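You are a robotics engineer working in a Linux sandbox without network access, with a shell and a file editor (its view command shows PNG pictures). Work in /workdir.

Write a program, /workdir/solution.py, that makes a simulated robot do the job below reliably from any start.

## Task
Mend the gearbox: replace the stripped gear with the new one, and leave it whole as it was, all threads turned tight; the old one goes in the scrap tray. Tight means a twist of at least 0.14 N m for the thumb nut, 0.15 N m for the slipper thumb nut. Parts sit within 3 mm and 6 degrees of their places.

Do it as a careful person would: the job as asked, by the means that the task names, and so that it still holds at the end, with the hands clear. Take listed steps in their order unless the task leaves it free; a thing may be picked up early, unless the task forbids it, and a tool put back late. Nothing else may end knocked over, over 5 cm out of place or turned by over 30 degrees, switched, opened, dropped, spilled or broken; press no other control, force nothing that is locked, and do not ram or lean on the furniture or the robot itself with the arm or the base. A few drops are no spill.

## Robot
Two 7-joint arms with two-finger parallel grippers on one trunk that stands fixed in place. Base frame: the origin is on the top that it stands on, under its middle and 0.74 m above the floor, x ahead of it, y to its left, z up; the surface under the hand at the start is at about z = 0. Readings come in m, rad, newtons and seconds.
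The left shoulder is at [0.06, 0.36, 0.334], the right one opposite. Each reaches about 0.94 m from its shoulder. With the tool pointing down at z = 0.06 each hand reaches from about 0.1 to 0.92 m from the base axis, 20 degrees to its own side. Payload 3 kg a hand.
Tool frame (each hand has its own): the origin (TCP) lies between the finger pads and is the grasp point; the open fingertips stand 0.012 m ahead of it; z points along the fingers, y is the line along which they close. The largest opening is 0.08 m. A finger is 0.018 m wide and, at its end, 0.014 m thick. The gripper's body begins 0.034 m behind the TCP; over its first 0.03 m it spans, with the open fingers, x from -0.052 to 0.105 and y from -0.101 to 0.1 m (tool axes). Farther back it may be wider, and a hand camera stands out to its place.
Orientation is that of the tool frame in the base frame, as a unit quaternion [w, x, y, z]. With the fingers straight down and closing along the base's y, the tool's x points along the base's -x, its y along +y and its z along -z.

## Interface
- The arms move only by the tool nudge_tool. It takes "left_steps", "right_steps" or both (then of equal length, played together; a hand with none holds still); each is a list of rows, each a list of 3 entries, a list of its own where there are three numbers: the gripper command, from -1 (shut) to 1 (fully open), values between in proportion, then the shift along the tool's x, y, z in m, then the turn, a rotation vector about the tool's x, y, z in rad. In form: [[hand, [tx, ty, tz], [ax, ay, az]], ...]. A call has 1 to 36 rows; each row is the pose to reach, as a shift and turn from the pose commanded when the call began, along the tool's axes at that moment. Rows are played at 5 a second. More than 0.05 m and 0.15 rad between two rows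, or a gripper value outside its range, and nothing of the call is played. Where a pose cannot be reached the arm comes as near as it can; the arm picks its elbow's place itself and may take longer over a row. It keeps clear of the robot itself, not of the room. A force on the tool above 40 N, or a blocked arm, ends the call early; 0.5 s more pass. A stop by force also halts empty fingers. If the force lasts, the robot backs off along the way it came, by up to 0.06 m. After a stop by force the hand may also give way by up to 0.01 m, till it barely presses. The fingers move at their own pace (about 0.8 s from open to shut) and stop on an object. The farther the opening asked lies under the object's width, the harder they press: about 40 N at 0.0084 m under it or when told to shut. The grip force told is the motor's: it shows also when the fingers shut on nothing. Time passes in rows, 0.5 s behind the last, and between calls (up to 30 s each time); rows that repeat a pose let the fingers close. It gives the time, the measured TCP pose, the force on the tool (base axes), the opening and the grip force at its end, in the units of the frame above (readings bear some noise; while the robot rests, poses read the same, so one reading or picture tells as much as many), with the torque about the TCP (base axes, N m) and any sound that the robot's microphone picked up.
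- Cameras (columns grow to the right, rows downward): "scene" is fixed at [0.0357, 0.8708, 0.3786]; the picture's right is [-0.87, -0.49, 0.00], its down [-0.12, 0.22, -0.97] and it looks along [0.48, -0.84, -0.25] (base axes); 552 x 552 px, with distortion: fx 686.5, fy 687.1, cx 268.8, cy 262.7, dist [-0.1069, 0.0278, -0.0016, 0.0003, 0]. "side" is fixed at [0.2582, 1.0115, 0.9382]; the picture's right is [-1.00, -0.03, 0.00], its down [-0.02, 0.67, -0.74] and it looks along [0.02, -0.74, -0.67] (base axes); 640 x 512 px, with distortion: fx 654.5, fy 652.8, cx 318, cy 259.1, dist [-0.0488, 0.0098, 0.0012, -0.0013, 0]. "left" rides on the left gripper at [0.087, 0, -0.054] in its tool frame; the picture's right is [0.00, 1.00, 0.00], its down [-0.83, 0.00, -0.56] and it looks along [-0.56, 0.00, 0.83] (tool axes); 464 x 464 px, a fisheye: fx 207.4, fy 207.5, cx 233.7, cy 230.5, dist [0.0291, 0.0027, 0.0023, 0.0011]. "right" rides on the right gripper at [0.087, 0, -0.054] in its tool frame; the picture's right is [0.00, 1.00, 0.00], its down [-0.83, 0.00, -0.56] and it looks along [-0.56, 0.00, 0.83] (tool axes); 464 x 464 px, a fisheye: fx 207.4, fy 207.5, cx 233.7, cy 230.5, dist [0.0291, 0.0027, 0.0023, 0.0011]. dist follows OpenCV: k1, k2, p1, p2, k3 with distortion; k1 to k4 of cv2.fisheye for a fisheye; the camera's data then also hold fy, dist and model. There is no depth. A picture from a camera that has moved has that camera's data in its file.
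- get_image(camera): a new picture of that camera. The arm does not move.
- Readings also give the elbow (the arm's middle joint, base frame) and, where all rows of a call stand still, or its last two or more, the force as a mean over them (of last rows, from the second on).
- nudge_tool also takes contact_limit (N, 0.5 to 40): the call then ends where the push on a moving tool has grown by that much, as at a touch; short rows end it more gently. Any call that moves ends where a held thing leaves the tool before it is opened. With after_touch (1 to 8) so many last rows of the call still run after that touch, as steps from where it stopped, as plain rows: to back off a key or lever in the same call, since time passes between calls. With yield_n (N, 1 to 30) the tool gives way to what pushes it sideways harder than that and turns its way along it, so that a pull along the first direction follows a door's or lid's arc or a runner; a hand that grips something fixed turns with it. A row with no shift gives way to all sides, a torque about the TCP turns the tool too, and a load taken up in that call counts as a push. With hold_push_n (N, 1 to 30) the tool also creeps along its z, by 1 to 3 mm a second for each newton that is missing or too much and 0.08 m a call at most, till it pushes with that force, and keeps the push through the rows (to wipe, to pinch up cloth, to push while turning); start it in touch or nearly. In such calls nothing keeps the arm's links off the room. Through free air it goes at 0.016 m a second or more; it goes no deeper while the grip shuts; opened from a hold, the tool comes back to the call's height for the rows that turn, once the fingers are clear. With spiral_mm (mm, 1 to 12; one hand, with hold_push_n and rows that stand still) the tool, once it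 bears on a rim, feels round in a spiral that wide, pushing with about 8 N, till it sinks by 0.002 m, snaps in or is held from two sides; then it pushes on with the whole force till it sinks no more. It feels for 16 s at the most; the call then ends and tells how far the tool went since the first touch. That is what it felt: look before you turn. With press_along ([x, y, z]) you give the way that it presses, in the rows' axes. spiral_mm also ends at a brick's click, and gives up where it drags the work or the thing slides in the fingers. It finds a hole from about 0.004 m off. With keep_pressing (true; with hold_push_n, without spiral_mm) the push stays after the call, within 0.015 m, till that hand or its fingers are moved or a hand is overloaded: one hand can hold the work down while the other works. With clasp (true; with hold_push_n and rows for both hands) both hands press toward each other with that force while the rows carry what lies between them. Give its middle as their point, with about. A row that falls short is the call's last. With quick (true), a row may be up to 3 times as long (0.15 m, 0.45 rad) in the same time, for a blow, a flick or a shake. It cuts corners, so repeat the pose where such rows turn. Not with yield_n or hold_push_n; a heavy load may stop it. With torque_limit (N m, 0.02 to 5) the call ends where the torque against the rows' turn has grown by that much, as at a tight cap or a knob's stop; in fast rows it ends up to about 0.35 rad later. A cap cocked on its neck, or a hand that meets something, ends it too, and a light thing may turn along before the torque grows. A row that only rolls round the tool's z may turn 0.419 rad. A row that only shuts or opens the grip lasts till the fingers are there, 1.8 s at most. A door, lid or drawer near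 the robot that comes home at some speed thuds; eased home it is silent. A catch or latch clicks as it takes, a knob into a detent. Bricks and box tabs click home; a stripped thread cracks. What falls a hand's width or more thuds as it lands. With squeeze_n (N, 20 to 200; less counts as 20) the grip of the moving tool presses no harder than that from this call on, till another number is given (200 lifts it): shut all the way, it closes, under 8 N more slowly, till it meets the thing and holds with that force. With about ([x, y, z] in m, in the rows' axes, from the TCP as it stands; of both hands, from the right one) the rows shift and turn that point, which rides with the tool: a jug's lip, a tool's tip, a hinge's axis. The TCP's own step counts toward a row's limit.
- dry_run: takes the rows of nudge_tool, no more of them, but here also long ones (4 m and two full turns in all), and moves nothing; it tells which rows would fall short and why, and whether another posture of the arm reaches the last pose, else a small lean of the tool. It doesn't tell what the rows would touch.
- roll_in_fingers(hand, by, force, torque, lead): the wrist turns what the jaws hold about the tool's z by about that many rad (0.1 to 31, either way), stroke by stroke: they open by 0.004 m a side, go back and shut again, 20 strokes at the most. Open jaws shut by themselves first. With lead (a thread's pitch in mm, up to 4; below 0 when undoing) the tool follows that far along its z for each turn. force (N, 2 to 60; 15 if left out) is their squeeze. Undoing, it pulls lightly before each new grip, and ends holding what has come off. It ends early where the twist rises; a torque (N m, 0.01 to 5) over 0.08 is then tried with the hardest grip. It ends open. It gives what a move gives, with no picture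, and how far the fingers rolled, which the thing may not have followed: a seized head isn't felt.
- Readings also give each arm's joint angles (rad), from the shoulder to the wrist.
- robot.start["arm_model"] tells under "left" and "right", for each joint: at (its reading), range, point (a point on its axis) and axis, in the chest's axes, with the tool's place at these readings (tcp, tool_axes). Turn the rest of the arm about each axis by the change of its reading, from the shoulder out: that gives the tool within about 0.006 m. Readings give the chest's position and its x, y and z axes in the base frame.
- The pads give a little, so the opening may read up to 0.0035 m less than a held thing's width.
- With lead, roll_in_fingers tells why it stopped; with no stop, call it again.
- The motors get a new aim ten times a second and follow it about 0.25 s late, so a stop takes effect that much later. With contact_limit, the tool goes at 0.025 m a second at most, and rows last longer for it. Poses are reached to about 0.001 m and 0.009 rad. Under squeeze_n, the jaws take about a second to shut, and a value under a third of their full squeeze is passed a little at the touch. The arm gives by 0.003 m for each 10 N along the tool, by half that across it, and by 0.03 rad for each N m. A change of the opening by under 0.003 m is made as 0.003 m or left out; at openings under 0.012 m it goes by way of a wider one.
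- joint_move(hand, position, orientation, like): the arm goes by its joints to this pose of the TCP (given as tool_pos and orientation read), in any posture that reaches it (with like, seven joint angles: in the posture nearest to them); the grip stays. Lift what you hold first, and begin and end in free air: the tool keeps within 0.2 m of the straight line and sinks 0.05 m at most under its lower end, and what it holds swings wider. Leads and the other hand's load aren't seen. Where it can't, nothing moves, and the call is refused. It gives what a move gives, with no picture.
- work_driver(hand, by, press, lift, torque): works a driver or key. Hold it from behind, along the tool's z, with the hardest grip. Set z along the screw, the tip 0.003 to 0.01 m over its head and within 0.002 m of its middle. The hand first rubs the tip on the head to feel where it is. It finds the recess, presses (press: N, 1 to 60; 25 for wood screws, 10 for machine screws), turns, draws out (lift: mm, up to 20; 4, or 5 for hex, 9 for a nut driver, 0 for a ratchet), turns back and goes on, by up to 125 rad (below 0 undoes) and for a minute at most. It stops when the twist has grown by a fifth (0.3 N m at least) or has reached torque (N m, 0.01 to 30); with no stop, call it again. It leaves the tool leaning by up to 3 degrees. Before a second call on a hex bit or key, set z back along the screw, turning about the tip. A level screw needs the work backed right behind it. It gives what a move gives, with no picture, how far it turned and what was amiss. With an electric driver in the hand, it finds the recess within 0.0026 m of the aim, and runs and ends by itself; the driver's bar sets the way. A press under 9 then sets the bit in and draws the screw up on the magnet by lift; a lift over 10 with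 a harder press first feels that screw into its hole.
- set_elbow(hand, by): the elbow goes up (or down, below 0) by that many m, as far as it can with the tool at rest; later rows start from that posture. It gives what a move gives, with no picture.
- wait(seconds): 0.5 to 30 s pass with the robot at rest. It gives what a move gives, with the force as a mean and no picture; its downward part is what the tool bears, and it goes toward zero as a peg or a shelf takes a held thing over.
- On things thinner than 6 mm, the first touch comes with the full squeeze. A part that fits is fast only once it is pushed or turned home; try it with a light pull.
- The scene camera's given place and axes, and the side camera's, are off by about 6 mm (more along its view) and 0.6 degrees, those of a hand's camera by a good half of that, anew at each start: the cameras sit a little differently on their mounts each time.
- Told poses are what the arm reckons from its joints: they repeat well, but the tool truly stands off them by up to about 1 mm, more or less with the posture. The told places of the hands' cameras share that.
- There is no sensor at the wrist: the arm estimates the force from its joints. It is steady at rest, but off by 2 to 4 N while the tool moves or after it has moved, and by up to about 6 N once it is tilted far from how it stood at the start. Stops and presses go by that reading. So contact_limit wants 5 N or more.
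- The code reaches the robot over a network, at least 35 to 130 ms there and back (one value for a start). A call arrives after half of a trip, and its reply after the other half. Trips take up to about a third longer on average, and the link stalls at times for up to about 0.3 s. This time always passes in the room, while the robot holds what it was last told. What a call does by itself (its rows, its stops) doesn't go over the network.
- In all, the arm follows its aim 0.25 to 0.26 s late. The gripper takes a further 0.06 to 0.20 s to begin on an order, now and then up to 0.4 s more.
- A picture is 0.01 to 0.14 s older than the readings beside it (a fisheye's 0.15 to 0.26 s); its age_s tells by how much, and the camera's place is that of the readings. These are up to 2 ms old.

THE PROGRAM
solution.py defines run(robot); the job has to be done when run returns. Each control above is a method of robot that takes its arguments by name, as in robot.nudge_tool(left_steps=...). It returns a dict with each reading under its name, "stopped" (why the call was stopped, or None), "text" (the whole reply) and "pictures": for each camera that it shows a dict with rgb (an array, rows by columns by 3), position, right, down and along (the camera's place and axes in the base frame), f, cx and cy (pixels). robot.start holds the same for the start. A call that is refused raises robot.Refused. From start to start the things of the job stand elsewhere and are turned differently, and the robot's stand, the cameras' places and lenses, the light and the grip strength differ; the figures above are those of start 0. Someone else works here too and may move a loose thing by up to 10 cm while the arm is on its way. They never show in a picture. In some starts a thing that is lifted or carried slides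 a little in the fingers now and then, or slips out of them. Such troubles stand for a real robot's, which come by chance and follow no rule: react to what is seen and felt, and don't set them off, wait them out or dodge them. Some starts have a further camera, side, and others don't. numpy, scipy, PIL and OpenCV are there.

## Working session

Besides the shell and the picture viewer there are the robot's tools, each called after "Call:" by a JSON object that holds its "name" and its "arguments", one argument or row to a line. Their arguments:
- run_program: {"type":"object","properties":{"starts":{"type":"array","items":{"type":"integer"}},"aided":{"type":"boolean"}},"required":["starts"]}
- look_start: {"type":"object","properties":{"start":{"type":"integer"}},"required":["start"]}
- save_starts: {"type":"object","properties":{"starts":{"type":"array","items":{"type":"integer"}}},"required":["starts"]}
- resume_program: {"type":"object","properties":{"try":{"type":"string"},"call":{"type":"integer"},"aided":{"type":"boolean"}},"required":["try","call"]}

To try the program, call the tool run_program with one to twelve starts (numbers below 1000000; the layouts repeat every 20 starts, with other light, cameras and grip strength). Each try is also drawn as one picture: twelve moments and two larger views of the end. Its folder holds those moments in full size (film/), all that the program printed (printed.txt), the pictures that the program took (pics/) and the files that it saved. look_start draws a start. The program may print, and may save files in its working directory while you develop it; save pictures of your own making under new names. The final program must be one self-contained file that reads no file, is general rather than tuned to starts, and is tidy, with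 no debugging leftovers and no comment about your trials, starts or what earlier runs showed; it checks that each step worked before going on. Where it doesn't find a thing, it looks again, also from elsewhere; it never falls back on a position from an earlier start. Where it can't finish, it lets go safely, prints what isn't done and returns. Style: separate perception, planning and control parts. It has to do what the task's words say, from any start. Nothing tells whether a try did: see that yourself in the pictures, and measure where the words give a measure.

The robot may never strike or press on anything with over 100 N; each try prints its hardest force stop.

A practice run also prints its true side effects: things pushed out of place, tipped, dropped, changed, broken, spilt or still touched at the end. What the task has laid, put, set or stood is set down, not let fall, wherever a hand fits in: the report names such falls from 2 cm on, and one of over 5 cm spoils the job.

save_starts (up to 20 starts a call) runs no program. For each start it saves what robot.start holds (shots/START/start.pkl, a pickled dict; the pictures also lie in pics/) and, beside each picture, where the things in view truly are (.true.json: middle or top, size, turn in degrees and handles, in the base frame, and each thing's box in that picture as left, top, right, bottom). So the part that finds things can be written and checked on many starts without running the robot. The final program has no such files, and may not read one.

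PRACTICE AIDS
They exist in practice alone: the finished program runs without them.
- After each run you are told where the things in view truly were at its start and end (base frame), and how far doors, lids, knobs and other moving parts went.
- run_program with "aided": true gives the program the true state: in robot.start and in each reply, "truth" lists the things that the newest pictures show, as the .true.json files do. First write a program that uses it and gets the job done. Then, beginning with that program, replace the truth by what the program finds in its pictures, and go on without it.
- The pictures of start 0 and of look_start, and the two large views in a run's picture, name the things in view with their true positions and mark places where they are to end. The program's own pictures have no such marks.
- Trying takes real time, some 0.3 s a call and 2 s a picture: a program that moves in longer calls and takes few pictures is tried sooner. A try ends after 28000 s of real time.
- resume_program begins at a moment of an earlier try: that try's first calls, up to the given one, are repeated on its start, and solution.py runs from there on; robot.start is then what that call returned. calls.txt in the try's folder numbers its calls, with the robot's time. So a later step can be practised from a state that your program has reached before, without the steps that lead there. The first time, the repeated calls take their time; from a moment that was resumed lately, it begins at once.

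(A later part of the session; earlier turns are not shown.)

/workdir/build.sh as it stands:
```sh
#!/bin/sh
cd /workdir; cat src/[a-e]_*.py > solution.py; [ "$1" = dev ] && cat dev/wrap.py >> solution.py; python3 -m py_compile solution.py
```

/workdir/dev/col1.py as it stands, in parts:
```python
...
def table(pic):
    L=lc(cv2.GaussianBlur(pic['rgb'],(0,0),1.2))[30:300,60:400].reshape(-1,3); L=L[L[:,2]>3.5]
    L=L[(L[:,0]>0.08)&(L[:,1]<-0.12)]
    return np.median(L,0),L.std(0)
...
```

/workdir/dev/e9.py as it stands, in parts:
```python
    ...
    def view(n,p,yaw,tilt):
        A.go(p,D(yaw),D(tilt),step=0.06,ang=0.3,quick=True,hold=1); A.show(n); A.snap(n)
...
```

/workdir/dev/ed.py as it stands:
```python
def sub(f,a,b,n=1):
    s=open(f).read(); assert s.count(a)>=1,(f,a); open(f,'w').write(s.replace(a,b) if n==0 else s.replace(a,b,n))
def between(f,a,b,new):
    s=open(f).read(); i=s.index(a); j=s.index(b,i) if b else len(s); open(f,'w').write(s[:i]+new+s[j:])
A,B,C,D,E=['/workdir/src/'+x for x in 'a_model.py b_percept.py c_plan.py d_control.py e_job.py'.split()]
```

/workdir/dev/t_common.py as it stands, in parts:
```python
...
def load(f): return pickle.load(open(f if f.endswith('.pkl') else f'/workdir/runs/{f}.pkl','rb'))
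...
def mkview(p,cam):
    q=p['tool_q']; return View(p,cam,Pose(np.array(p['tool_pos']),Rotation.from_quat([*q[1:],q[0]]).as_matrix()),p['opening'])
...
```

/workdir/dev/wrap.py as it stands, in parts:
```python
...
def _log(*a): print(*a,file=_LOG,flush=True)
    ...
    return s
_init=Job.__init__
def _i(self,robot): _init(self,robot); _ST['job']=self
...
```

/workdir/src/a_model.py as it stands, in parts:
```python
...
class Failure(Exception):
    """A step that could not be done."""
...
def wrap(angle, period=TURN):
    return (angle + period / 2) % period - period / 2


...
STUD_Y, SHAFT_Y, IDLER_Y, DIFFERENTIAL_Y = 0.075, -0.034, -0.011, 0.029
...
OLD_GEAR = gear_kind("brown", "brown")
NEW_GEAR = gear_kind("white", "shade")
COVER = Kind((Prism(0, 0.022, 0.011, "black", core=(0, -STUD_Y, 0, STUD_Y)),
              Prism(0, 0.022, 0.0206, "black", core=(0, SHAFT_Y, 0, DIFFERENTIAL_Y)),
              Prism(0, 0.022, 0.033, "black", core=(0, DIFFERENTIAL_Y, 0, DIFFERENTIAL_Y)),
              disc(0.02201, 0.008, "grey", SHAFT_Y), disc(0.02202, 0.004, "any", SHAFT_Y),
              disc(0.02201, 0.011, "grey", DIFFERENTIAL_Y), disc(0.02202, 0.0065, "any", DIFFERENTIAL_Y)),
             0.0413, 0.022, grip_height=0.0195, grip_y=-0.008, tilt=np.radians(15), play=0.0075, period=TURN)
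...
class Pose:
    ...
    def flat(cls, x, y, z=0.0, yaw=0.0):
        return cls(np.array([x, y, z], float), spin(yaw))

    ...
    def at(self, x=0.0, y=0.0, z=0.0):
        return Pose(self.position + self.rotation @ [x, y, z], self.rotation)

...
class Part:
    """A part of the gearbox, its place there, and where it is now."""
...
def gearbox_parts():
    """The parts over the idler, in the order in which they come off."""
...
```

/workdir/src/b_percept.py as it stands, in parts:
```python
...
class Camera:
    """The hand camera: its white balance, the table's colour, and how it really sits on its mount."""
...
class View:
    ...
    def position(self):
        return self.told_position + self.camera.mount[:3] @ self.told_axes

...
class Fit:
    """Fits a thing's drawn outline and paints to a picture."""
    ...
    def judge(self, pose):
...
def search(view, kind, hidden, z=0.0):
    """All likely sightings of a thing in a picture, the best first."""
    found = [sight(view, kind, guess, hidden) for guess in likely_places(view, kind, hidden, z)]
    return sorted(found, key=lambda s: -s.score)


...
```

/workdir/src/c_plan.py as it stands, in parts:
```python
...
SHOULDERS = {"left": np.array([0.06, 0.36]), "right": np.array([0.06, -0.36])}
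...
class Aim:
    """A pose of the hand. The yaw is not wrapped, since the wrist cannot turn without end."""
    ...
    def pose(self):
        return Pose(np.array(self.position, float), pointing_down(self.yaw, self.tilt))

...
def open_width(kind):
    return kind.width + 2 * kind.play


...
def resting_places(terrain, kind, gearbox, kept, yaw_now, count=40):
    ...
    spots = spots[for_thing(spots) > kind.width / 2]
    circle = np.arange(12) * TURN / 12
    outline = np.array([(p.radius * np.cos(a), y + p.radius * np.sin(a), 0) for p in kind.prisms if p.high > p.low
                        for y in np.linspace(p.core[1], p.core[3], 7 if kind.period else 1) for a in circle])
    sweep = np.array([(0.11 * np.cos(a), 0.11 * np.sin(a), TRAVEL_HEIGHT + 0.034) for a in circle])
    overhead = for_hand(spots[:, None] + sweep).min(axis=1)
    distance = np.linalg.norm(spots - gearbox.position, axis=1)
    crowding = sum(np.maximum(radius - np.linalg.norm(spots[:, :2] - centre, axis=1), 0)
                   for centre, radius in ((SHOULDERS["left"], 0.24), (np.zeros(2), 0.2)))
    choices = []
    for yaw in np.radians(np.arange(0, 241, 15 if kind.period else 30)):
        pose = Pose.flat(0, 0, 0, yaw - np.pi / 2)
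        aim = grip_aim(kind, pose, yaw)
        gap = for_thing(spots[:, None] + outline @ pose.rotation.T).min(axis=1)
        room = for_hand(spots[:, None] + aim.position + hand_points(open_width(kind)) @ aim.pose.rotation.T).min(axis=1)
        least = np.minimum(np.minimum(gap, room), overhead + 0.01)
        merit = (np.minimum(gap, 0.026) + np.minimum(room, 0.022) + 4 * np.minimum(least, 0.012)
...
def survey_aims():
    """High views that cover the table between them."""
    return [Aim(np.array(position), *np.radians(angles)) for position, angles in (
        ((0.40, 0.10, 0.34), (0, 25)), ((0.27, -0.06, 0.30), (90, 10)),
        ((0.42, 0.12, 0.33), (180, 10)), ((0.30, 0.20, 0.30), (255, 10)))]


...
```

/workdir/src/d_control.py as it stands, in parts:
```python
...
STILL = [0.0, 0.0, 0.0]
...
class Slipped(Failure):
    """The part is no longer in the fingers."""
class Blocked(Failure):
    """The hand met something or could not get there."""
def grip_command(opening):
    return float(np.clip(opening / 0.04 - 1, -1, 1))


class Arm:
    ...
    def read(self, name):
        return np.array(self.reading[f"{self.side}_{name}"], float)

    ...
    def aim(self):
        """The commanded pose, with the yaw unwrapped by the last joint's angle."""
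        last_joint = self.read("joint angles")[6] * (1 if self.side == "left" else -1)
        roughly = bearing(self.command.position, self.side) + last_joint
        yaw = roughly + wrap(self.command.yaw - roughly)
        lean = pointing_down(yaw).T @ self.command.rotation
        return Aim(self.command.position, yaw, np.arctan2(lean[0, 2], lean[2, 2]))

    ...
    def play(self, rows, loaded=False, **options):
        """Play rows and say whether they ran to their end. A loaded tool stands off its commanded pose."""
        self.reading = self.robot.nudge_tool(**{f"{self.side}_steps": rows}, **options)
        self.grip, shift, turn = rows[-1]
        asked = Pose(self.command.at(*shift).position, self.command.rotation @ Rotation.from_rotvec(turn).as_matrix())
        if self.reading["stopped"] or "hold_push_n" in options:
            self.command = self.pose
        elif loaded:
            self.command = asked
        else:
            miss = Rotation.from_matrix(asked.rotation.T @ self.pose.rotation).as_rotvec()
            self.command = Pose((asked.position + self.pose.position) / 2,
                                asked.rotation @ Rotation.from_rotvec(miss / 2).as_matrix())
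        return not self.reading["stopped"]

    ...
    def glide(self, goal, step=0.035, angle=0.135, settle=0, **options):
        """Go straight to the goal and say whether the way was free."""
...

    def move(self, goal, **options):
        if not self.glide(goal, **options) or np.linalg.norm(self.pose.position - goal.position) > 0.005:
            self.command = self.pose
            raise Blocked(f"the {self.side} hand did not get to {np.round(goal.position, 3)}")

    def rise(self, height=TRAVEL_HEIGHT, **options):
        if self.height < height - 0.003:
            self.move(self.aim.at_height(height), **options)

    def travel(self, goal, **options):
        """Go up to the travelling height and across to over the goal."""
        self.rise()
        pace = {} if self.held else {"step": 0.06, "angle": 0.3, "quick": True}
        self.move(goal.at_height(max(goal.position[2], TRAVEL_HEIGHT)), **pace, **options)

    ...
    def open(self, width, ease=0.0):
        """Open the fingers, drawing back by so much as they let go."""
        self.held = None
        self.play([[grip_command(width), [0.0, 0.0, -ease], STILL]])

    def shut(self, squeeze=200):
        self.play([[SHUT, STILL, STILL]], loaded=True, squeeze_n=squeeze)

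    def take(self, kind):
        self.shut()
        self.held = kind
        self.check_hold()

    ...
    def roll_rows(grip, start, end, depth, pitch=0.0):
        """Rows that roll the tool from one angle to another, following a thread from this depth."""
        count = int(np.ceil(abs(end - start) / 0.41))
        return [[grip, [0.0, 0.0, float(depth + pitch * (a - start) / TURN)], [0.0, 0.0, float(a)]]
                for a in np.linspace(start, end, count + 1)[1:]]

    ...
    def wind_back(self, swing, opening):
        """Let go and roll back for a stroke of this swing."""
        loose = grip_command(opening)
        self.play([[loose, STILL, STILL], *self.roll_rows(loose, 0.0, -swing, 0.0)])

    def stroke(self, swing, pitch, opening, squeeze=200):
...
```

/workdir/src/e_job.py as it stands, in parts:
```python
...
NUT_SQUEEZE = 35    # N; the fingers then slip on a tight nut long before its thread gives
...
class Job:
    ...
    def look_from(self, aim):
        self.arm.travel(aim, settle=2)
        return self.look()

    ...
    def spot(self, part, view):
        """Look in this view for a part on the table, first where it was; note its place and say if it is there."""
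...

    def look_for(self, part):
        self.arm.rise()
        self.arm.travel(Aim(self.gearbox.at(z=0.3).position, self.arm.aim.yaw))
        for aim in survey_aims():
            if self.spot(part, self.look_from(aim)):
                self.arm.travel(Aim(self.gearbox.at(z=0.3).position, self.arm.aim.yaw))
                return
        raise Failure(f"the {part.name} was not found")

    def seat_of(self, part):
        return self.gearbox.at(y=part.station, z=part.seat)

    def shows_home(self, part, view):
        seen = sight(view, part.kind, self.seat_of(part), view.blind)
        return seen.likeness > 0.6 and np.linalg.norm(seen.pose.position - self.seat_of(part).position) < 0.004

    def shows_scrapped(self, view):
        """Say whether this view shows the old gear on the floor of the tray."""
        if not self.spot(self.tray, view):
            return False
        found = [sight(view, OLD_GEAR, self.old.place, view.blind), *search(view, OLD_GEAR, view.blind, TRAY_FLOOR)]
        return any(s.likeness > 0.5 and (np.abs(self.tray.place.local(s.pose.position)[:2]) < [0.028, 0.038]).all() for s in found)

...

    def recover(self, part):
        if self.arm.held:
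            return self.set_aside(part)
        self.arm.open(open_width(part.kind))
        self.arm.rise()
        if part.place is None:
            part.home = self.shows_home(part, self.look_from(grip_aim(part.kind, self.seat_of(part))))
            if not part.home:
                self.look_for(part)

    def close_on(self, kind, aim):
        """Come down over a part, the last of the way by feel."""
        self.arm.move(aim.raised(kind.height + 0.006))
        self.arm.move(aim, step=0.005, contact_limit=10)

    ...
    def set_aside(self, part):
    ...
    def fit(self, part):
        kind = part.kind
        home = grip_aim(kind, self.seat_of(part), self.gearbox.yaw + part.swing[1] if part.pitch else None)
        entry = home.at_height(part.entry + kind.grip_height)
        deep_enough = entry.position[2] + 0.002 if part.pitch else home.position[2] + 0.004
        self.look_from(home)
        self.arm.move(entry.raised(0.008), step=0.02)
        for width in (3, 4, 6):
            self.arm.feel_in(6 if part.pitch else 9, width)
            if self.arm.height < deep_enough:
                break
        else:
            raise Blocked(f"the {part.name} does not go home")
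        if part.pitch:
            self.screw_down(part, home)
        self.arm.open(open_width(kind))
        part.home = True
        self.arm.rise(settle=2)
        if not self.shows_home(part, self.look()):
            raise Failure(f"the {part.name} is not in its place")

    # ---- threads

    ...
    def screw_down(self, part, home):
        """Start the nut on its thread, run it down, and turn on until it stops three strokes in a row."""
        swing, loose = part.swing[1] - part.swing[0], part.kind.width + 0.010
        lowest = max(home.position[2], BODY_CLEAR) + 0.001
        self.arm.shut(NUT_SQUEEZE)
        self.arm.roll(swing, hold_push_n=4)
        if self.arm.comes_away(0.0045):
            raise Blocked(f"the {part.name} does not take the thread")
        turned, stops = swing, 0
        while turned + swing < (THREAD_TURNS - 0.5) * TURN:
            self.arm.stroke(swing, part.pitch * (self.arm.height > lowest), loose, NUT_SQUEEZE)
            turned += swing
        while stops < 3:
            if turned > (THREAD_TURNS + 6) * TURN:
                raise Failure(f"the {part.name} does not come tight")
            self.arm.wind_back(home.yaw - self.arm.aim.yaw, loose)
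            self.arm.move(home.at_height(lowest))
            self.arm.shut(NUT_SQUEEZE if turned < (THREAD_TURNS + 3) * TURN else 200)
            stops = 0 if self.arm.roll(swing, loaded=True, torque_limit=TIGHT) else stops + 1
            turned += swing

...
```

Call:
{"name": "run_program", "arguments": {
  "starts": [0,1,2,5],
  "aided": true
}}

```text
start 0: the program ran to its end; ended at 1480 s after 552 calls; force stops 0; side effects: none; picture: runs/018_start0/film.png
truly, at the start (base frame, m): differential gear middle [0.31, 0.194, 0.034], turned -90.0 degrees; new gear middle [0.335, 0.323, 0.009], turned 172.0 degrees; gear cover middle [0.31, 0.165, 0.037], turned -90.0 degrees; inner slipper plate middle [0.31, 0.131, 0.053], turned -90.0 degrees; slipper spur gear middle [0.31, 0.131, 0.062], turned -90.0 degrees; pressure plate middle [0.31, 0.131, 0.071], turned -90.0 degrees; slipper spring middle [0.31, 0.131, 0.083], turned -90.0 degrees; thumb nut middle [0.31, 0.24, 0.055], turned -90.0 degrees; thumb nut middle [0.31, 0.09, 0.055], turned -90.0 degrees; slipper thumb nut middle [0.31, 0.131, 0.097], turned -90.0 degrees; scrap tray top [0.359, -0.05, 0.004], turned 129.0 degrees; gearbox leaflet middle [0.594, 0.205, 0.133], turned -85.0 degrees; orange t-shirt middle [0.601, 0.59, 0.039], its own corners (two of the hem, then the upper outer ends) [[0.681, 0.586, 0.006], [0.606, 0.567, 0.005], [0.584, 0.689, 0.005], [0.662, 0.517, 0.007]], the middle of its top edge [0.511, 0.643, 0.005], 17% lying open; laundry tub middle [0.61, 0.6, 0.045], turned -90.0 degrees; scrap tray middle [0.359, -0.05, 0.011], turned 129.0 degrees; red lead middle [0.425, -0.194, 0.003]
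truly, at the end (base frame, m): differential gear middle [0.31, 0.194, 0.034], turned -90.0 degrees; new gear middle [0.31, 0.154, 0.031], turned -158.0 degrees; gear cover middle [0.31, 0.165, 0.037], turned -90.0 degrees; inner slipper plate middle [0.26, -0.1, 0.005], turned -90.0 degrees; slipper spur gear middle [0.28, 0.39, 0.004], turned -100.0 degrees; pressure plate middle [0.23, -0.03, 0.005], turned -90.0 degrees; slipper spring middle [0.291, 0.009, 0.007], turned -60.0 degrees; thumb nut middle [0.16, 0.08, 0.007], turned -9.0 degrees; thumb nut middle [0.31, 0.09, 0.055], turned -31.0 degrees; slipper thumb nut middle [0.2, 0.021, 0.007], turned -6.0 degrees; stripped gear middle [0.359, -0.05, 0.013], turned -121.0 degrees; scrap tray top [0.359, -0.05, 0.004], turned 129.0 degrees; scrap tray middle [0.359, -0.05, 0.011], turned 129.0 degrees; gearbox leaflet middle [0.594, 0.205, 0.133], turned -85.0 degrees; black lead middle [0.335, -0.194, 0.003]; white lead middle [0.245, -0.194, 0.003]
Stopped: the fingers do not hold the part.
Not done: fit the thumb nut by the slipper; fit the thumb nut by the differential; fit the inner slipper plate; fit the spur gear; fit the pressure plate; fit the slipper spring; fit the slipper thumb nut; check the result.

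start 1: the program ran to its end; ended at 406 s after 188 calls; force stops 0; side effects: none; picture: runs/018_start1/film.png
truly, at the start (base frame, m): differential gear middle [0.31, 0.294, 0.034], turned -90.0 degrees; new gear middle [0.17, 0.014, 0.009], turned -155.0 degrees; gear cover middle [0.31, 0.265, 0.037], turned -90.0 degrees; slipper spur gear middle [0.31, 0.231, 0.062], turned -90.0 degrees; pressure plate middle [0.31, 0.231, 0.071], turned -90.0 degrees; slipper spring middle [0.31, 0.231, 0.083], turned -90.0 degrees; thumb nut middle [0.31, 0.34, 0.055], turned -90.0 degrees; thumb nut middle [0.31, 0.19, 0.055], turned -90.0 degrees; slipper thumb nut middle [0.31, 0.231, 0.097], turned -90.0 degrees; scrap tray top [0.159, 0.178, 0.004], turned 112.0 degrees; gearbox leaflet middle [0.53, 0.287, 0.133], turned -86.0 degrees; red lead middle [0.425, -0.094, 0.003]; red plug middle [0.447, -0.17, 0.006], turned -179.0 degrees; black lead middle [0.335, -0.094, 0.003]; red plug middle [0.403, -0.17, 0.006], turned -179.0 degrees
truly, at the end (base frame, m): differential gear middle [0.31, 0.294, 0.034], turned -90.0 degrees; new gear middle [0.17, 0.014, 0.009], turned -155.0 degrees; gear cover middle [0.151, -0.14, 0.011], turned -60.0 degrees; inner slipper plate middle [0.509, -0.028, 0.005], turned -96.0 degrees; slipper spur gear middle [0.41, 0.01, 0.004], turned -97.0 degrees; pressure plate middle [0.27, 0.051, 0.005], turned -90.0 degrees; slipper spring middle [0.221, 0.091, 0.007], turned -91.0 degrees; thumb nut middle [0.24, 0.0, 0.007], turned -9.0 degrees; thumb nut middle [0.18, -0.06, 0.007], turned -53.0 degrees; slipper thumb nut middle [0.29, 0.1, 0.007], turned -42.0 degrees; stripped gear middle [0.31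, 0.254, 0.031], turned -90.0 degrees; scrap tray top [0.159, 0.178, 0.004], turned 112.0 degrees; gearbox leaflet middle [0.53, 0.287, 0.133], turned -86.0 degrees; scrap tray middle [0.159, 0.178, 0.011], turned 112.0 degrees; black lead middle [0.335, -0.094, 0.003]; white lead middle [0.245, -0.094, 0.003]
Stopped: the stripped gear was not found.
Not done: put the stripped gear in the scrap tray; fit the new gear; fit the gear cover; fit the thumb nut by the slipper; fit the thumb nut by the differential; fit the inner slipper plate; fit the spur gear; fit the pressure plate; fit the slipper spring; fit the slipper thumb nut; check the result.

start 2: the program ran to its end; ended at 483 s after 236 calls; force stops 0; side effects: none; picture: runs/018_start2/film.png
truly, at the start (base frame, m): differential gear middle [0.31, 0.194, 0.034], turned -90.0 degrees; new gear middle [0.373, 0.014, 0.009], turned -7.0 degrees; gear cover middle [0.31, 0.165, 0.037], turned -90.0 degrees; slipper spur gear middle [0.31, 0.131, 0.062], turned -90.0 degrees; pressure plate middle [0.31, 0.131, 0.071], turned -90.0 degrees; slipper spring middle [0.31, 0.131, 0.083], turned -90.0 degrees; thumb nut middle [0.31, 0.24, 0.055], turned -90.0 degrees; thumb nut middle [0.31, 0.09, 0.055], turned -90.0 degrees; slipper thumb nut middle [0.31, 0.131, 0.097], turned -90.0 degrees; scrap tray top [0.126, 0.023, 0.004], turned -165.0 degrees; gearbox leaflet middle [0.565, 0.112, 0.133], turned -85.0 degrees; orange t-shirt middle [0.601, 0.59, 0.039], its own corners (two of the hem, then the upper outer ends) [[0.681, 0.586, 0.006], [0.606, 0.567, 0.005], [0.584, 0.689, 0.005], [0.662, 0.517, 0.007]], the middle of its top edge [0.511, 0.643, 0.005], 17% lying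 open; laundry tub middle [0.61, 0.6, 0.045], turned -90.0 degrees; red lead middle [0.425, -0.194, 0.003]
truly, at the end (base frame, m): differential gear middle [0.31, 0.194, 0.034], turned -90.0 degrees; new gear middle [0.31, 0.154, 0.031], turned -51.0 degrees; gear cover middle [0.31, 0.165, 0.037], turned -90.0 degrees; inner slipper plate middle [0.2, -0.06, 0.005], turned -91.0 degrees; slipper spur gear middle [0.3, -0.03, 0.004], turned -93.0 degrees; pressure plate middle [0.209, 0.089, 0.005], turned -150.0 degrees; slipper spring middle [0.25, 0.02, 0.007], turned -90.0 degrees; thumb nut middle [0.37, 0.31, 0.007], turned -35.0 degrees; thumb nut middle [0.36, -0.06, 0.007], turned -50.0 degrees; slipper thumb nut middle [0.31, 0.33, 0.007], turned -7.0 degrees; stripped gear middle [0.126, 0.022, 0.013], turned -94.0 degrees; scrap tray top [0.126, 0.023, 0.004], turned -165.0 degrees; gearbox leaflet middle [0.565, 0.112, 0.133], turned -85.0 degrees; scrap tray middle [0.126, 0.023, 0.011], turned -165.0 degrees
Stopped: the gear cover was not found.
Not done: fit the gear cover; fit the thumb nut by the slipper; fit the thumb nut by the differential; fit the inner slipper plate; fit the spur gear; fit the pressure plate; fit the slipper spring; fit the slipper thumb nut; check the result.

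start 5: the program ran to its end; ended at 1439 s after 549 calls; force stops 0; side effects: none; picture: runs/018_start5/film.png
truly, at the start (base frame, m): differential gear middle [0.31, 0.194, 0.034], turned -90.0 degrees; new gear middle [0.153, -0.083, 0.009], turned 113.0 degrees; gear cover middle [0.31, 0.165, 0.037], turned -90.0 degrees; slipper spur gear middle [0.31, 0.131, 0.062], turned -90.0 degrees; pressure plate middle [0.31, 0.131, 0.071], turned -90.0 degrees; slipper spring middle [0.31, 0.131, 0.083], turned -90.0 degrees; thumb nut middle [0.31, 0.24, 0.055], turned -90.0 degrees; thumb nut middle [0.31, 0.09, 0.055], turned -90.0 degrees; slipper thumb nut middle [0.31, 0.131, 0.097], turned -90.0 degrees; scrap tray top [0.164, 0.103, 0.004], turned -21.0 degrees; gearbox leaflet middle [0.546, 0.109, 0.133], turned -90.0 degrees; orange t-shirt middle [0.601, 0.59, 0.039], its own corners (two of the hem, then the upper outer ends) [[0.681, 0.586, 0.006], [0.606, 0.567, 0.005], [0.584, 0.689, 0.005], [0.662, 0.517, 0.007]], the middle of its top edge [0.511, 0.643, 0.005], 17% lying open; laundry tub middle [0.61, 0.6, 0.045], turned -90.0 degrees; red lead middle [0.425, -0.194, 0.003]
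truly, at the end (base frame, m): differential gear middle [0.31, 0.194, 0.034], turned -90.0 degrees; new gear middle [0.31, 0.154, 0.031], turned 112.0 degrees; gear cover middle [0.31, 0.165, 0.037], turned -90.0 degrees; inner slipper plate middle [0.209, 0.21, 0.005], turned 180.0 degrees; slipper spur gear middle [0.269, 0.33, 0.004], turned -120.0 degrees; pressure plate middle [0.3, -0.04, 0.005], turned -90.0 degrees; slipper spring middle [0.26, -0.001, 0.007], turned -90.0 degrees; thumb nut middle [0.22, -0.04, 0.007], turned -6.0 degrees; thumb nut middle [0.31, 0.09, 0.055], turned -78.0 degrees; slipper thumb nut middle [0.33, 0.011, 0.007], turned -6.0 degrees; stripped gear middle [0.164, 0.102, 0.013], turned -91.0 degrees; scrap tray top [0.164, 0.103, 0.004], turned -21.0 degrees; scrap tray middle [0.164, 0.103, 0.011], turned -21.0 degrees; gearbox leaflet middle [0.546, 0.109, 0.133], turned -90.0 degrees; black lead middle [0.335, -0.194, 0.003]; white lead middle [0.245, -0.194, 0.003]
Stopped: the fingers do not hold the part.
Not done: fit the thumb nut by the slipper; fit the thumb nut by the differential; fit the inner slipper plate; fit the spur gear; fit the pressure plate; fit the slipper spring; fit the slipper thumb nut; check the result.
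```

```bash
cd /workdir; grep -B7 -A3 -m2 '^! ' runs/018_start0/log.txt | cut -c1-200; echo ----; grep -A9 'take_off stripped' runs/018_start1/log.txt | cut -c1-200 | head -20; echo ---; grep -A14 'fit gear cover' runs/018_start2/log.txt | cut -c1-300 | head -16; grep -h -E '^!' runs/018_start*/log.txt | sort | uniq -c
```

```text
  249 t538.0 r 12 (309.7,90.2,65.7) y39 F [0.1, 0.7, 0.5] Tz 0.03 op 18.7 g 30.1 s  
  250 t542.0 r 12 (310.0,90.6,64.2) y38 F [-2.2, 2.3, -0.8] Tz 0.0 op 19.0 g 31.4 s  
  251 t546.0 r 12 (309.7,90.4,64.5) y38 F [-1.3, 4.4, -2.8] Tz 0.02 op 19.0 g 30.4 s  
  252 t550.1 r 12 (309.5,90.3,63.9) y38 F [0.3, 3.3, -1.8] Tz -0.02 op 18.7 g 30.5 s  
  253 t554.0 r 12 (309.9,90.5,64.5) y38 F [-0.1, 3.9, -0.1] Tz -0.05 op 19.2 g 31.1 s  
  254 t556.0 r 6 (309.9,90.1,64.5) y143 F [-0.5, 2.4, -0.8] Tz -0.06 op 30.0 g 0.1   
  255 t556.8 r 1 (309.5,90.5,64.5) y142 F [-0.6, 2.4, -1.0] Tz 0.07 op 30.0 g 0.0   
!  screw_down thumb nut by the slipper Slipped the fingers do not hold the part
!  fit thumb nut by the slipper Slipped the fingers do not hold the part
> recover thumb nut by the slipper t557 real1099
  256 t557.8 r 1 (309.6,90.6,64.5) y142 F [-0.1, 3.5, -1.2] Tz 0.05 op 36.0 g 0.0   
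  257 t559.1 r 3 (310.0,90.0,134.6) y142 F [1.4, 2.5, -1.4] Tz 0.03 op 36.0 g 0.0   
----
> take_off stripped gear t385 real762
  175 t386.4 r 8 (173.9,-94.2,135.0) y116 F [0.0, -1.5, 0.8] Tz -0.09 op 40.3 g 0.0 q  
!  take_off stripped gear Blocked the right hand did not get to [0.31  0.254 0.135]
> recover stripped gear t386 real763
  176 t387.2 r 1 (173.9,-94.3,135.1) y116 F [0.1, -1.5, 0.7] Tz -0.09 op 40.3 g 0.0   
  177 t391.3 r 9 (309.6,252.9,134.5) y90 F [0.5, -0.8, 1.6] Tz -0.09 op 40.3 g 0.0 q  
  178 pic 
    sight (313.7,273.6,22.2) y0.4 L0.00 A1.00 T0.00 S0.00
= shows_home stripped gear False
> look_for stripped gear t391 real773
  179 t393.1 r 3 (309.3,264.5,300.6) y91 F [1.4, 0.4, -1.2] Tz -0.07 op 40.3 g 0.1 q  
  180 t395.3 r 8 (399.9,100.2,340.3) y-0 F [0.0, 0.8, -0.4] Tz -0.04 op 40.3 g 0.0 q  
---
> fit gear cover t419 real836
  217 t421.0 r 8 (310.9,157.6,134.7) y90 F [1.2, 0.1, 1.4] Tz -0.05 op 41.3 g 43.8   
  218 pic  INHAND gear cover tool(-8.4,0.9,8.7) tilt 0 yaw -90.0
  219 t422.2 r 2 (309.9,156.9,111.7) y90 F [1.0, -0.5, 1.6] Tz 0.02 op 41.3 g 44.1   
  220 t443.1 r 10 (310.1,156.5,45.4) y90 F [10.0, -0.6, 11.0] Tz 0.5 op 41.3 g 44.4 hsp  {'the right tool went since the first touch': [-0.0003, -0.0011, -0.0007]}
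  221 t444.5 r 1 (310.1,156.4,45.3) y90 F [1.8, 0.6, 1.2] Tz -0.14 op 56.3 g 0.0   
  222 t446.1 r 5 (306.7,155.8,129.9) y89 F [1.2, 0.5, 0.3] Tz -0.17 op 56.3 g 0.0   
!  fit gear cover Blocked the right hand did not get to [0.31  0.156 0.135]
> recover gear cover t446 real907
  223 t446.8 r 1 (306.7,155.8,129.7) y89 F [1.2, 0.5, 0.4] Tz -0.18 op 56.3 g 0.0   
  224 t447.5 r 1 (306.6,155.6,134.8) y89 F [2.1, 1.7, 0.2] Tz -0.11 op 56.3 g 0.2   
  225 t448.7 r 3 (310.6,157.6,134.7) y90 F [0.6, 1.2, 1.0] Tz -0.02 op 56.3 g 0.0 q  
  226 pic 
    sight (311.5,147.4,26.0) y0.2 L0.94 A0.11 T0.13 S1.00
= shows_home gear cover False
> look_for gear cover t449 real914
      1 !  fit gear cover Blocked the right hand did not get to [0.31  0.156 0.135]
     12 !  fit thumb nut by the slipper Slipped the fingers do not hold the part
      1 !  look_for gear cover Failure the gear cover was not found
      1 !  look_for stripped gear Failure the stripped gear was not found
      1 !  recover gear cover Failure the gear cover was not found
      1 !  recover stripped gear Failure the stripped gear was not found
     12 !  screw_down thumb nut by the slipper Slipped the fingers do not hold the part
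      1 !  take_off stripped gear Blocked the right hand did not get to [0.31  0.254 0.135]
```

```bash
cd /workdir && python3 - <<'E'
exec(open('/workdir/dev/ed.py').read())
sub(D,'''        elif loaded:
            self.command = asked
        else:
''','''        elif loaded:
            self.command = asked
        elif np.linalg.norm(asked.position - self.pose.position) > 0.002:
            self.command = self.pose
        else:
''')
between(D,"    def move(self","    def rise(",'''    def move(self, goal, **options):
        """Go to the goal, setting out anew where the arm falls short."""
        for _ in range(4):
            if not self.glide(goal, **options):
                break
            if np.linalg.norm(self.pose.position - goal.position) < 0.0025 and abs(self.aim.yaw - goal.yaw) < 0.05:
                return
            self.command = self.pose
        raise Blocked(f"the {self.side} hand did not get to {np.round(goal.position, 3)}")

''')
sub(D,'''        loose = grip_command(opening)
        self.play([[loose, STILL, STILL], *self.roll_rows(loose, 0.0, -swing, 0.0)])
''','''        self.held, loose = None, grip_command(opening)
        self.play([[loose, STILL, STILL], *self.roll_rows(loose, 0.0, -swing, 0.0)])
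''')
sub(D,'''    def take(self, kind):
        self.shut()
''','''    def take(self, kind, squeeze=200):
        self.shut(squeeze)
''')
sub(E,"self.arm.shut(NUT_SQUEEZE if turned","self.arm.take(part.kind, NUT_SQUEEZE if turned")
sub(C,'((SHOULDERS["left"], 0.24), (np.zeros(2), 0.2))','((SHOULDERS["left"], 0.24), (SHOULDERS["right"], 0.36), (np.zeros(2), 0.22))')
between(E,"    def shows_home","    def shows_scrapped",'''    def shows_home(self, part, view):
        fit = Fit(view, part.kind, self.seat_of(part), view.blind)
        return fit.judge(self.seat_of(part)).likeness > 0.45

''')
s=open('dev/wrap.py').read()
s=s.replace("_init=Job.__init__","""_sh=Job.shows_home
def _sh2(self,part,view):
    s=Fit(view,part.kind,self.seat_of(part),view.blind).judge(self.seat_of(part)); _log('    home L%.2f A%.2f S%.2f'%(s.likeness,s.apart,s.seen)); return _sh(self,part,view)
Job.shows_home=_sh2
_init=Job.__init__""")
open('dev/wrap.py','w').write(s)
E
cat > dev/t10.py <<'E'
exec(open('/workdir/dev/t_common.py').read())
NM={'stripped gear':'stripped gear','new gear':'new gear','gear cover':'gear cover','slipper thumb nut':'slipper thumb nut','slipper spring':'slipper spring','pressure plate':'pressure plate','spur gear':'slipper spur gear','inner slipper plate':'inner slipper plate'}
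res={}
for d in sys.argv[1:]:
    fs=sorted(glob.glob(f'/workdir/runs/{d}/p*.pkl')); cam=Camera(load(fs[0])); L=open(f'/workdir/runs/{d}/log.txt').read().split('\ngearbox (')[1].split(')')
    G=Pose.flat(*np.array(eval(L[0]))[:2]/1e3,0,np.radians(float(L[1].split()[0])))
    parts=gearbox_parts()+[Part("stripped gear", OLD_GEAR, IDLER_Y, 0.0222, 0.041),Part("new gear", NEW_GEAR, IDLER_Y, 0.0222, 0.041)]
    for f in fs[4:]:
        p=load(f); 
        if p['held'] or abs(p['tool_pos'][2]-0.135)>0.01 or np.linalg.norm(p['tool_pos'][:2]-G.position[:2])>0.09: continue
        cam.mount=load(fs[-1])['mount']; v=mkview(p,cam)
        for q in parts:
            seat=G.at(y=q.station,z=q.seat); there=any(t['name']==NM.get(q.name,'thumb nut') and np.linalg.norm(t['centre']-seat.at(z=q.kind.height/2).position)<0.004 for t in p['truth'] if 'centre' in t)
            covered=any('centre' in t and t['centre'][2]>q.seat+q.kind.height/2+0.003 and 'diff' not in t['name'] and np.linalg.norm(np.array(t['centre'][:2])-seat.position[:2])<(0.02 if q.kind is not COVER else 0.04) for t in p['truth'])
            if covered or np.linalg.norm(p['tool_pos'][:2]-seat.position[:2])>0.05: continue
            s=Fit(v,q.kind,seat,v.blind).judge(seat); res.setdefault((q.name,there),[]).append(s.likeness)
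for n,r in sorted(res.items()): print(n,len(r),'%.2f %.2f %.2f'%(min(r),np.median(r),max(r)))
E
python3 dev/t10.py 016_start7 016_start3 018_start0 018_start1 018_start2 018_start5;  ./build.sh dev
```

```text
('gear cover', False) 6 0.80 0.90 0.94
('gear cover', True) 4 0.99 1.00 1.00
('inner slipper plate', False) 20 0.26 0.34 0.37
('new gear', False) 1 0.16 0.16 0.16
('new gear', True) 5 0.77 0.79 0.86
('pressure plate', False) 20 0.00 0.00 0.02
('slipper spring', False) 20 0.00 0.00 0.01
('slipper thumb nut', False) 20 0.00 0.00 0.04
('slipper thumb nut', True) 13 0.88 0.90 0.91
('spur gear', False) 20 0.63 0.84 0.93
('stripped gear', False) 5 0.00 0.00 0.02
('stripped gear', True) 1 0.19 0.19 0.19
('thumb nut by the differential', True) 6 0.85 0.86 0.87
('thumb nut by the slipper', True) 22 0.00 0.89 0.95
```

```bash
cd /workdir && python3 - <<'E'
exec(open('/workdir/dev/ed.py').read())
between(E,"    def recover(self","    def close_on",'''    def recover(self, part):
        """Free the hand. A part that is not seen on the table is then felt for at its place in the gearbox."""
        if self.arm.held:
            return self.set_aside(part)
        self.arm.open(open_width(part.kind))
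        self.arm.rise()
        if part.place is None:
            part.home = not self.look_round_for(part)

''')
between(E,"    def look_for(self","    def seat_of",'''    def look_round_for(self, part):
        """Look from high up, from several sides, and say whether the part was seen on the table."""
        self.arm.travel(Aim(self.gearbox.at(z=0.3).position, self.arm.aim.yaw))
        found = any(self.spot(part, self.look_from(aim)) for aim in survey_aims())
        self.arm.travel(Aim(self.gearbox.at(z=0.3).position, self.arm.aim.yaw))
        return found

    def look_for(self, part):
        if not self.look_round_for(part):
            raise Failure(f"the {part.name} was not found")

''')
sub(E,'''            raise Failure(f"the {part.name} is not in its place")

    # ---- threads''','''            raise Slipped(f"the {part.name} is not in its place")

    # ---- threads''')
sub(E,"likeness > 0.45","likeness > 0.4")
E
./build.sh dev; for s in 0 1 2 5; do grep INHAND runs/018_start$s/log.txt | sed 's/.*INHAND//; s/ tool//; s/ yaw.*//; s/slipper //; s/ tilt /t/' | head -13 | tr '\n' ';'; echo; done; cat > dev/sum.py <<'E'
import sys,re,glob
# short digest of runs: failures, force stops, odd in-hand poses, odd grip, sighting errors
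for d in sorted(glob.glob(f'/workdir/runs/{sys.argv[1]}_start*')):
    L=open(d+'/log.txt').read().split('\n'); print('==',d.split('/')[-1],L[-2] if len(L)>1 else '', '|',[l for l in L if l.startswith('gearbox')][:1]); step=''
    for l in L:
        if l.startswith('>'): step=l
        o=None
        if l.startswith('!') or 'passed its limit' in l or 'blocked' in l or 'left the' in l or 'sound' in l or 'heard' in l or 'Traceback' in l or (l.startswith('=') and l.endswith('False') and 'comes_away' not in l): o=l
        m=re.search(r'INHAND (.*?) tool\((.*?)\) tilt (\d+)',l)
        if m:
            x,y,z=map(float,m[2].split(','))
            if abs(x+(7.7 if 'cover' in m[1] else 0))>2 or abs(y)>2 or int(m[3])>2: o=l
        m=re.search(r'home L([\d.]+)',l)
        if m and float(m[1])<0.6: o=l
        m=re.search(r'ERR .*?\((.*?)\)',l)
        if m and max(abs(float(x)) for x in m[1].split(','))>3.0: o=l
        if o: print('  ',step[2:].split(' real')[0],'|',o.strip()[:int(sys.argv[2]) if len(sys.argv)>2 else 170])
E
```

```text
 thumb nut(0.6,0.0,8.9)t0; spring(0.0,0.0,7.4)t0; pressure plate(-0.2,-0.2,9.6)t1; spur gear(-0.3,-0.8,11.0)t0; inner plate(-0.1,0.4,13.4)t0; thumb nut(-0.2,-0.2,10.0)t0; thumb nut(1.1,0.1,8.5)t0; gear cover(-8.1,-0.2,8.5)t1; stripped gear(-0.3,-0.5,10.8)t0; new gear(0.9,-0.7,9.8)t0; gear cover(-7.3,0.3,8.0)t0; thumb nut(1.1,0.4,8.2)t0; thumb nut(1.0,0.2,8.4)t0;
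 thumb nut(0.7,0.4,8.0)t0; spring(-0.5,-0.3,8.1)t1; pressure plate(-0.5,-0.1,8.2)t1; spur gear(-0.2,0.2,10.9)t0; inner plate(-0.6,0.2,14.0)t0; thumb nut(-0.7,0.0,10.5)t0; thumb nut(0.9,-0.2,8.9)t0; gear cover(-7.4,0.0,9.2)t0;
 thumb nut(0.2,-0.5,8.7)t0; spring(0.5,0.8,7.1)t1; pressure plate(0.9,-0.3,9.1)t0; spur gear(0.2,0.0,10.4)t0; inner plate(0.1,-0.3,14.4)t0; inner plate(-0.6,0.6,13.6)t0; thumb nut(-0.5,-0.3,8.6)t0; thumb nut(-0.3,0.2,8.1)t0; gear cover(-8.1,0.1,8.7)t0; stripped gear(0.7,0.8,11.5)t0; new gear(-0.1,-0.0,11.0)t0; gear cover(-8.4,0.9,8.7)t0;
 thumb nut(0.5,-0.1,8.4)t0; spring(0.0,0.1,8.8)t0; pressure plate(-0.0,0.5,8.4)t0; spur gear(-0.0,0.4,10.9)t0; inner plate(0.9,0.0,14.1)t0; thumb nut(-0.5,-0.5,9.2)t0; thumb nut(-0.1,0.3,7.9)t0; gear cover(-7.6,0.4,7.7)t1; stripped gear(1.0,0.6,10.8)t1; new gear(-0.1,-0.0,10.5)t0; gear cover(-7.2,0.1,8.0)t0; thumb nut(-0.8,0.3,7.3)t0; thumb nut(0.8,0.2,8.6)t1;
```

Call:
{"name": "run_program", "arguments": {
  "starts": [6,8,9,10],
  "aided": true
}}

```text
start 6: the program ran to its end; ended at 183 s after 107 calls; force stops 0; side effects: none; picture: runs/019_start6/film.png
truly, at the start (base frame, m): differential gear middle [0.31, 0.194, 0.034], turned -90.0 degrees; new gear middle [0.193, -0.02, 0.009], turned 63.0 degrees; gear cover middle [0.31, 0.165, 0.037], turned -90.0 degrees; slipper spur gear middle [0.31, 0.131, 0.062], turned -90.0 degrees; pressure plate middle [0.31, 0.131, 0.071], turned -90.0 degrees; slipper spring middle [0.31, 0.131, 0.083], turned -90.0 degrees; thumb nut middle [0.31, 0.24, 0.055], turned -90.0 degrees; thumb nut middle [0.31, 0.09, 0.055], turned -90.0 degrees; slipper thumb nut middle [0.31, 0.131, 0.097], turned -90.0 degrees; scrap tray top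 [0.313, -0.042, 0.004], turned 115.0 degrees; gearbox leaflet middle [0.581, 0.098, 0.133], turned -94.0 degrees; red lead middle [0.425, -0.194, 0.003]; scrap tray middle [0.313, -0.042, 0.011], turned 115.0 degrees; orange t-shirt middle [0.601, 0.59, 0.039], its own corners (two of the hem, then the upper outer ends) [[0.682, 0.585, 0.006], [0.606, 0.567, 0.005], [0.585, 0.688, 0.005], [0.662, 0.517, 0.007]], the middle of its top edge [0.511, 0.643, 0.005], 17% lying open; laundry tub middle [0.61, 0.6, 0.045], turned -90.0 degrees; red plug middle [0.447, -0.27, 0.006], turned -179.0 degrees
truly, at the end (base frame, m): differential gear middle [0.31, 0.194, 0.034], turned -90.0 degrees; new gear middle [0.193, -0.02, 0.009], turned 63.0 degrees; gear cover middle [0.31, 0.165, 0.037], turned -90.0 degrees; inner slipper plate middle [0.19, 0.24, 0.005], turned -60.0 degrees; slipper spur gear middle [0.34, 0.38, 0.004], turned -90.0 degrees; pressure plate middle [0.29, 0.32, 0.005], turned -120.0 degrees; slipper spring middle [0.21, 0.09, 0.007], turned -150.0 degrees; thumb nut middle [0.31, 0.24, 0.055], turned -90.0 degrees; thumb nut middle [0.31, 0.09, 0.055], turned -90.0 degrees; slipper thumb nut middle [0.37, 0.31, 0.007], turned -9.0 degrees; scrap tray top [0.313, -0.042, 0.004], turned 115.0 degrees; scrap tray middle [0.313, -0.042, 0.011], turned 115.0 degrees; gearbox leaflet middle [0.581, 0.098, 0.133], turned -94.0 degrees; white lead middle [0.245, -0.194, 0.003]
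Stopped: the right hand did not get to [0.19  0.239 0.135].
Not done: take off the inner slipper plate; take off the thumb nut by the differential; take off the thumb nut by the slipper; take off the gear cover; put the stripped gear in the scrap tray; fit the new gear; fit the gear cover; fit the thumb nut by the slipper; fit the thumb nut by the differential; fit the inner slipper plate; fit the spur gear; fit the pressure plate; fit the slipper spring; fit the slipper thumb nut; check the result.

start 8: the program ran to its end; ended at 524 s after 338 calls; force stops 0; side effects: none; picture: runs/019_start8/film.png
truly, at the start (base frame, m): differential gear middle [0.26, 0.244, 0.034], turned -90.0 degrees; new gear middle [0.089, 0.166, 0.009], turned -137.0 degrees; gear cover middle [0.26, 0.215, 0.037], turned -90.0 degrees; slipper spur gear middle [0.26, 0.181, 0.062], turned -90.0 degrees; pressure plate middle [0.26, 0.181, 0.071], turned -90.0 degrees; slipper spring middle [0.26, 0.181, 0.083], turned -90.0 degrees; thumb nut middle [0.26, 0.29, 0.055], turned -90.0 degrees; thumb nut middle [0.26, 0.14, 0.055], turned -90.0 degrees; slipper thumb nut middle [0.26, 0.181, 0.097], turned -90.0 degrees; scrap tray top [0.239, -0.023, 0.004], turned 41.0 degrees; gearbox leaflet middle [0.502, 0.165, 0.133], turned -75.0 degrees; orange t-shirt middle [0.551, 0.64, 0.039], its own corners (two of the hem, then the upper outer ends) [[0.631, 0.636, 0.006], [0.556, 0.617, 0.005], [0.534, 0.739, 0.005], [0.612, 0.567, 0.007]], the middle of its top edge [0.461, 0.693, 0.005], 17% lying open; laundry tub middle [0.56, 0.65, 0.045], turned -90.0 degrees; red lead middle [0.375, -0.144, 0.003]
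truly, at the end (base frame, m): differential gear middle [0.26, 0.244, 0.034], turned -90.0 degrees; new gear middle [0.146, 0.168, 0.012], turned -172.0 degrees; gear cover middle [0.15, 0.058, 0.011], turned -105.0 degrees; inner slipper plate middle [0.34, -0.061, 0.005], turned -90.0 degrees; slipper spur gear middle [0.359, 0.02, 0.004], turned 179.0 degrees; pressure plate middle [0.16, 0.19, 0.005], turned 180.0 degrees; slipper spring middle [0.28, 0.38, 0.007], turned -60.0 degrees; thumb nut middle [0.24, 0.07, 0.007], turned -125.0 degrees; thumb nut middle [0.309, 0.089, 0.007], turned -116.0 degrees; slipper thumb nut middle [0.3, 0.05, 0.007], turned -11.0 degrees; stripped gear middle [0.238, -0.024, 0.013], turned -68.0 degrees; scrap tray top [0.239, -0.023, 0.004], turned 41.0 degrees; scrap tray middle [0.239, -0.023, 0.011], turned 41.0 degrees; white lead middle [0.195, -0.144, 0.003]; gearbox leaflet middle [0.502, 0.165, 0.133], turned -75.0 degrees; black lead middle [0.285, -0.144, 0.003]
Stopped: the right hand did not get to [0.26  0.205 0.135].
Not done: fit the new gear; fit the gear cover; fit the thumb nut by the slipper; fit the thumb nut by the differential; fit the inner slipper plate; fit the spur gear; fit the pressure plate; fit the slipper spring; fit the slipper thumb nut; check the result.

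start 9: the program ran to its end; ended at 277 s after 175 calls; force stops 1, the hardest at 58 N; side effects: none; picture: runs/019_start9/film.png
truly, at the start (base frame, m): differential gear middle [0.26, 0.194, 0.034], turned -90.0 degrees; new gear middle [0.204, 0.003, 0.009], turned 83.0 degrees; gear cover middle [0.26, 0.165, 0.037], turned -90.0 degrees; slipper spur gear middle [0.26, 0.131, 0.062], turned -90.0 degrees; pressure plate middle [0.26, 0.131, 0.071], turned -90.0 degrees; slipper spring middle [0.26, 0.131, 0.083], turned -90.0 degrees; thumb nut middle [0.26, 0.24, 0.055], turned -90.0 degrees; thumb nut middle [0.26, 0.09, 0.055], turned -90.0 degrees; slipper thumb nut middle [0.26, 0.131, 0.097], turned -90.0 degrees; scrap tray top [0.096, 0.164, 0.004], turned 64.0 degrees; gearbox leaflet middle [0.516, 0.189, 0.133], turned -86.0 degrees; orange t-shirt middle [0.551, 0.59, 0.039], its own corners (two of the hem, then the upper outer ends) [[0.632, 0.585, 0.006], [0.556, 0.567, 0.005], [0.535, 0.688, 0.005], [0.612, 0.517, 0.007]], the middle of its top edge [0.461, 0.643, 0.005], 17% lying open; laundry tub middle [0.56, 0.6, 0.045], turned -90.0 degrees
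truly, at the end (base frame, m): differential gear middle [0.26, 0.194, 0.034], turned -90.0 degrees; new gear middle [0.204, 0.003, 0.009], turned 83.0 degrees; gear cover middle [0.26, 0.165, 0.037], turned -90.0 degrees; inner slipper plate middle [0.339, 0.292, 0.005], turned -173.0 degrees; slipper spur gear middle [0.16, 0.08, 0.004], turned 180.0 degrees; pressure plate middle [0.35, -0.089, 0.005], turned -90.0 degrees; slipper spring middle [0.3, 0.38, 0.007], turned -60.0 degrees; thumb nut middle [0.26, 0.24, 0.055], turned -90.0 degrees; thumb nut middle [0.26, 0.09, 0.055], turned -90.0 degrees; slipper thumb nut middle [0.29, 0.321, 0.007], turned -7.0 degrees; scrap tray top [0.096, 0.164, 0.004], turned 64.0 degrees; scrap tray middle [0.096, 0.164, 0.011], turned 64.0 degrees; gearbox leaflet middle [0.516, 0.189, 0.133], turned -86.0 degrees; black lead middle [0.285, -0.194, 0.003]; white lead middle [0.195, -0.194, 0.003]; red lead middle [0.375, -0.194, 0.003]
Stopped: the fingers do not hold the part.
Not done: take off the inner slipper plate; take off the thumb nut by the differential; take off the thumb nut by the slipper; take off the gear cover; put the stripped gear in the scrap tray; fit the new gear; fit the gear cover; fit the thumb nut by the slipper; fit the thumb nut by the differential; fit the inner slipper plate; fit the spur gear; fit the pressure plate; fit the slipper spring; fit the slipper thumb nut; check the result.

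start 10: the program ran to its end; ended at 798 s after 417 calls; force stops 1, the hardest at 40 N; side effects: none; picture: runs/019_start10/film.png
truly, at the start (base frame, m): differential gear middle [0.31, 0.244, 0.034], turned -90.0 degrees; new gear middle [0.199, 0.076, 0.009], turned -8.0 degrees; gear cover middle [0.31, 0.215, 0.037], turned -90.0 degrees; slipper spur gear middle [0.31, 0.181, 0.062], turned -90.0 degrees; pressure plate middle [0.31, 0.181, 0.071], turned -90.0 degrees; slipper spring middle [0.31, 0.181, 0.083], turned -90.0 degrees; thumb nut middle [0.31, 0.29, 0.055], turned -90.0 degrees; thumb nut middle [0.31, 0.14, 0.055], turned -90.0 degrees; slipper thumb nut middle [0.31, 0.181, 0.097], turned -90.0 degrees; scrap tray top [0.369, -0.019, 0.004], turned 96.0 degrees; gearbox leaflet middle [0.609, 0.206, 0.133], turned -91.0 degrees; scrap tray middle [0.369, -0.019, 0.011], turned 96.0 degrees; red lead middle [0.425, -0.144, 0.003]; orange t-shirt middle [0.601, 0.64, 0.039], its own corners (two of the hem, then the upper outer ends) [[0.681, 0.636, 0.006], [0.606, 0.617, 0.005], [0.584, 0.739, 0.005], [0.662, 0.567, 0.007]], the middle of its top edge [0.511, 0.693, 0.005], 17% lying open; red plug middle [0.447, -0.22, 0.006], turned -179.0 degrees; black lead middle [0.335, -0.144, 0.003]
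truly, at the end (base frame, m): differential gear middle [0.31, 0.244, 0.034], turned -90.0 degrees; new gear middle [0.31, 0.204, 0.031], turned 83.0 degrees; gear cover middle [0.31, 0.215, 0.037], turned -90.0 degrees; inner slipper plate middle [0.265, 0.081, 0.006], turned -160.0 degrees; slipper spur gear middle [0.27, 0.04, 0.004], turned -61.0 degrees; pressure plate middle [0.329, 0.38, 0.005], turned -60.0 degrees; slipper spring middle [0.38, 0.08, 0.007], turned -87.0 degrees; thumb nut middle [0.31, 0.29, 0.055], turned -26.0 degrees; thumb nut middle [0.31, 0.14, 0.055], turned 25.0 degrees; slipper thumb nut middle [0.39, 0.34, 0.007], turned -6.0 degrees; scrap tray top [0.369, -0.019, 0.004], turned 96.0 degrees; scrap tray middle [0.369, -0.019, 0.011], turned 96.0 degrees; gearbox leaflet middle [0.609, 0.206, 0.133], turned -91.0 degrees; black lead middle [0.335, -0.144, 0.003]; white lead middle [0.245, -0.144, 0.003]; red lead middle [0.425, -0.144, 0.003]
Stopped: the fingers do not hold the part.
Not done: fit the inner slipper plate; fit the spur gear; fit the pressure plate; fit the slipper spring; fit the slipper thumb nut; check the result.
```

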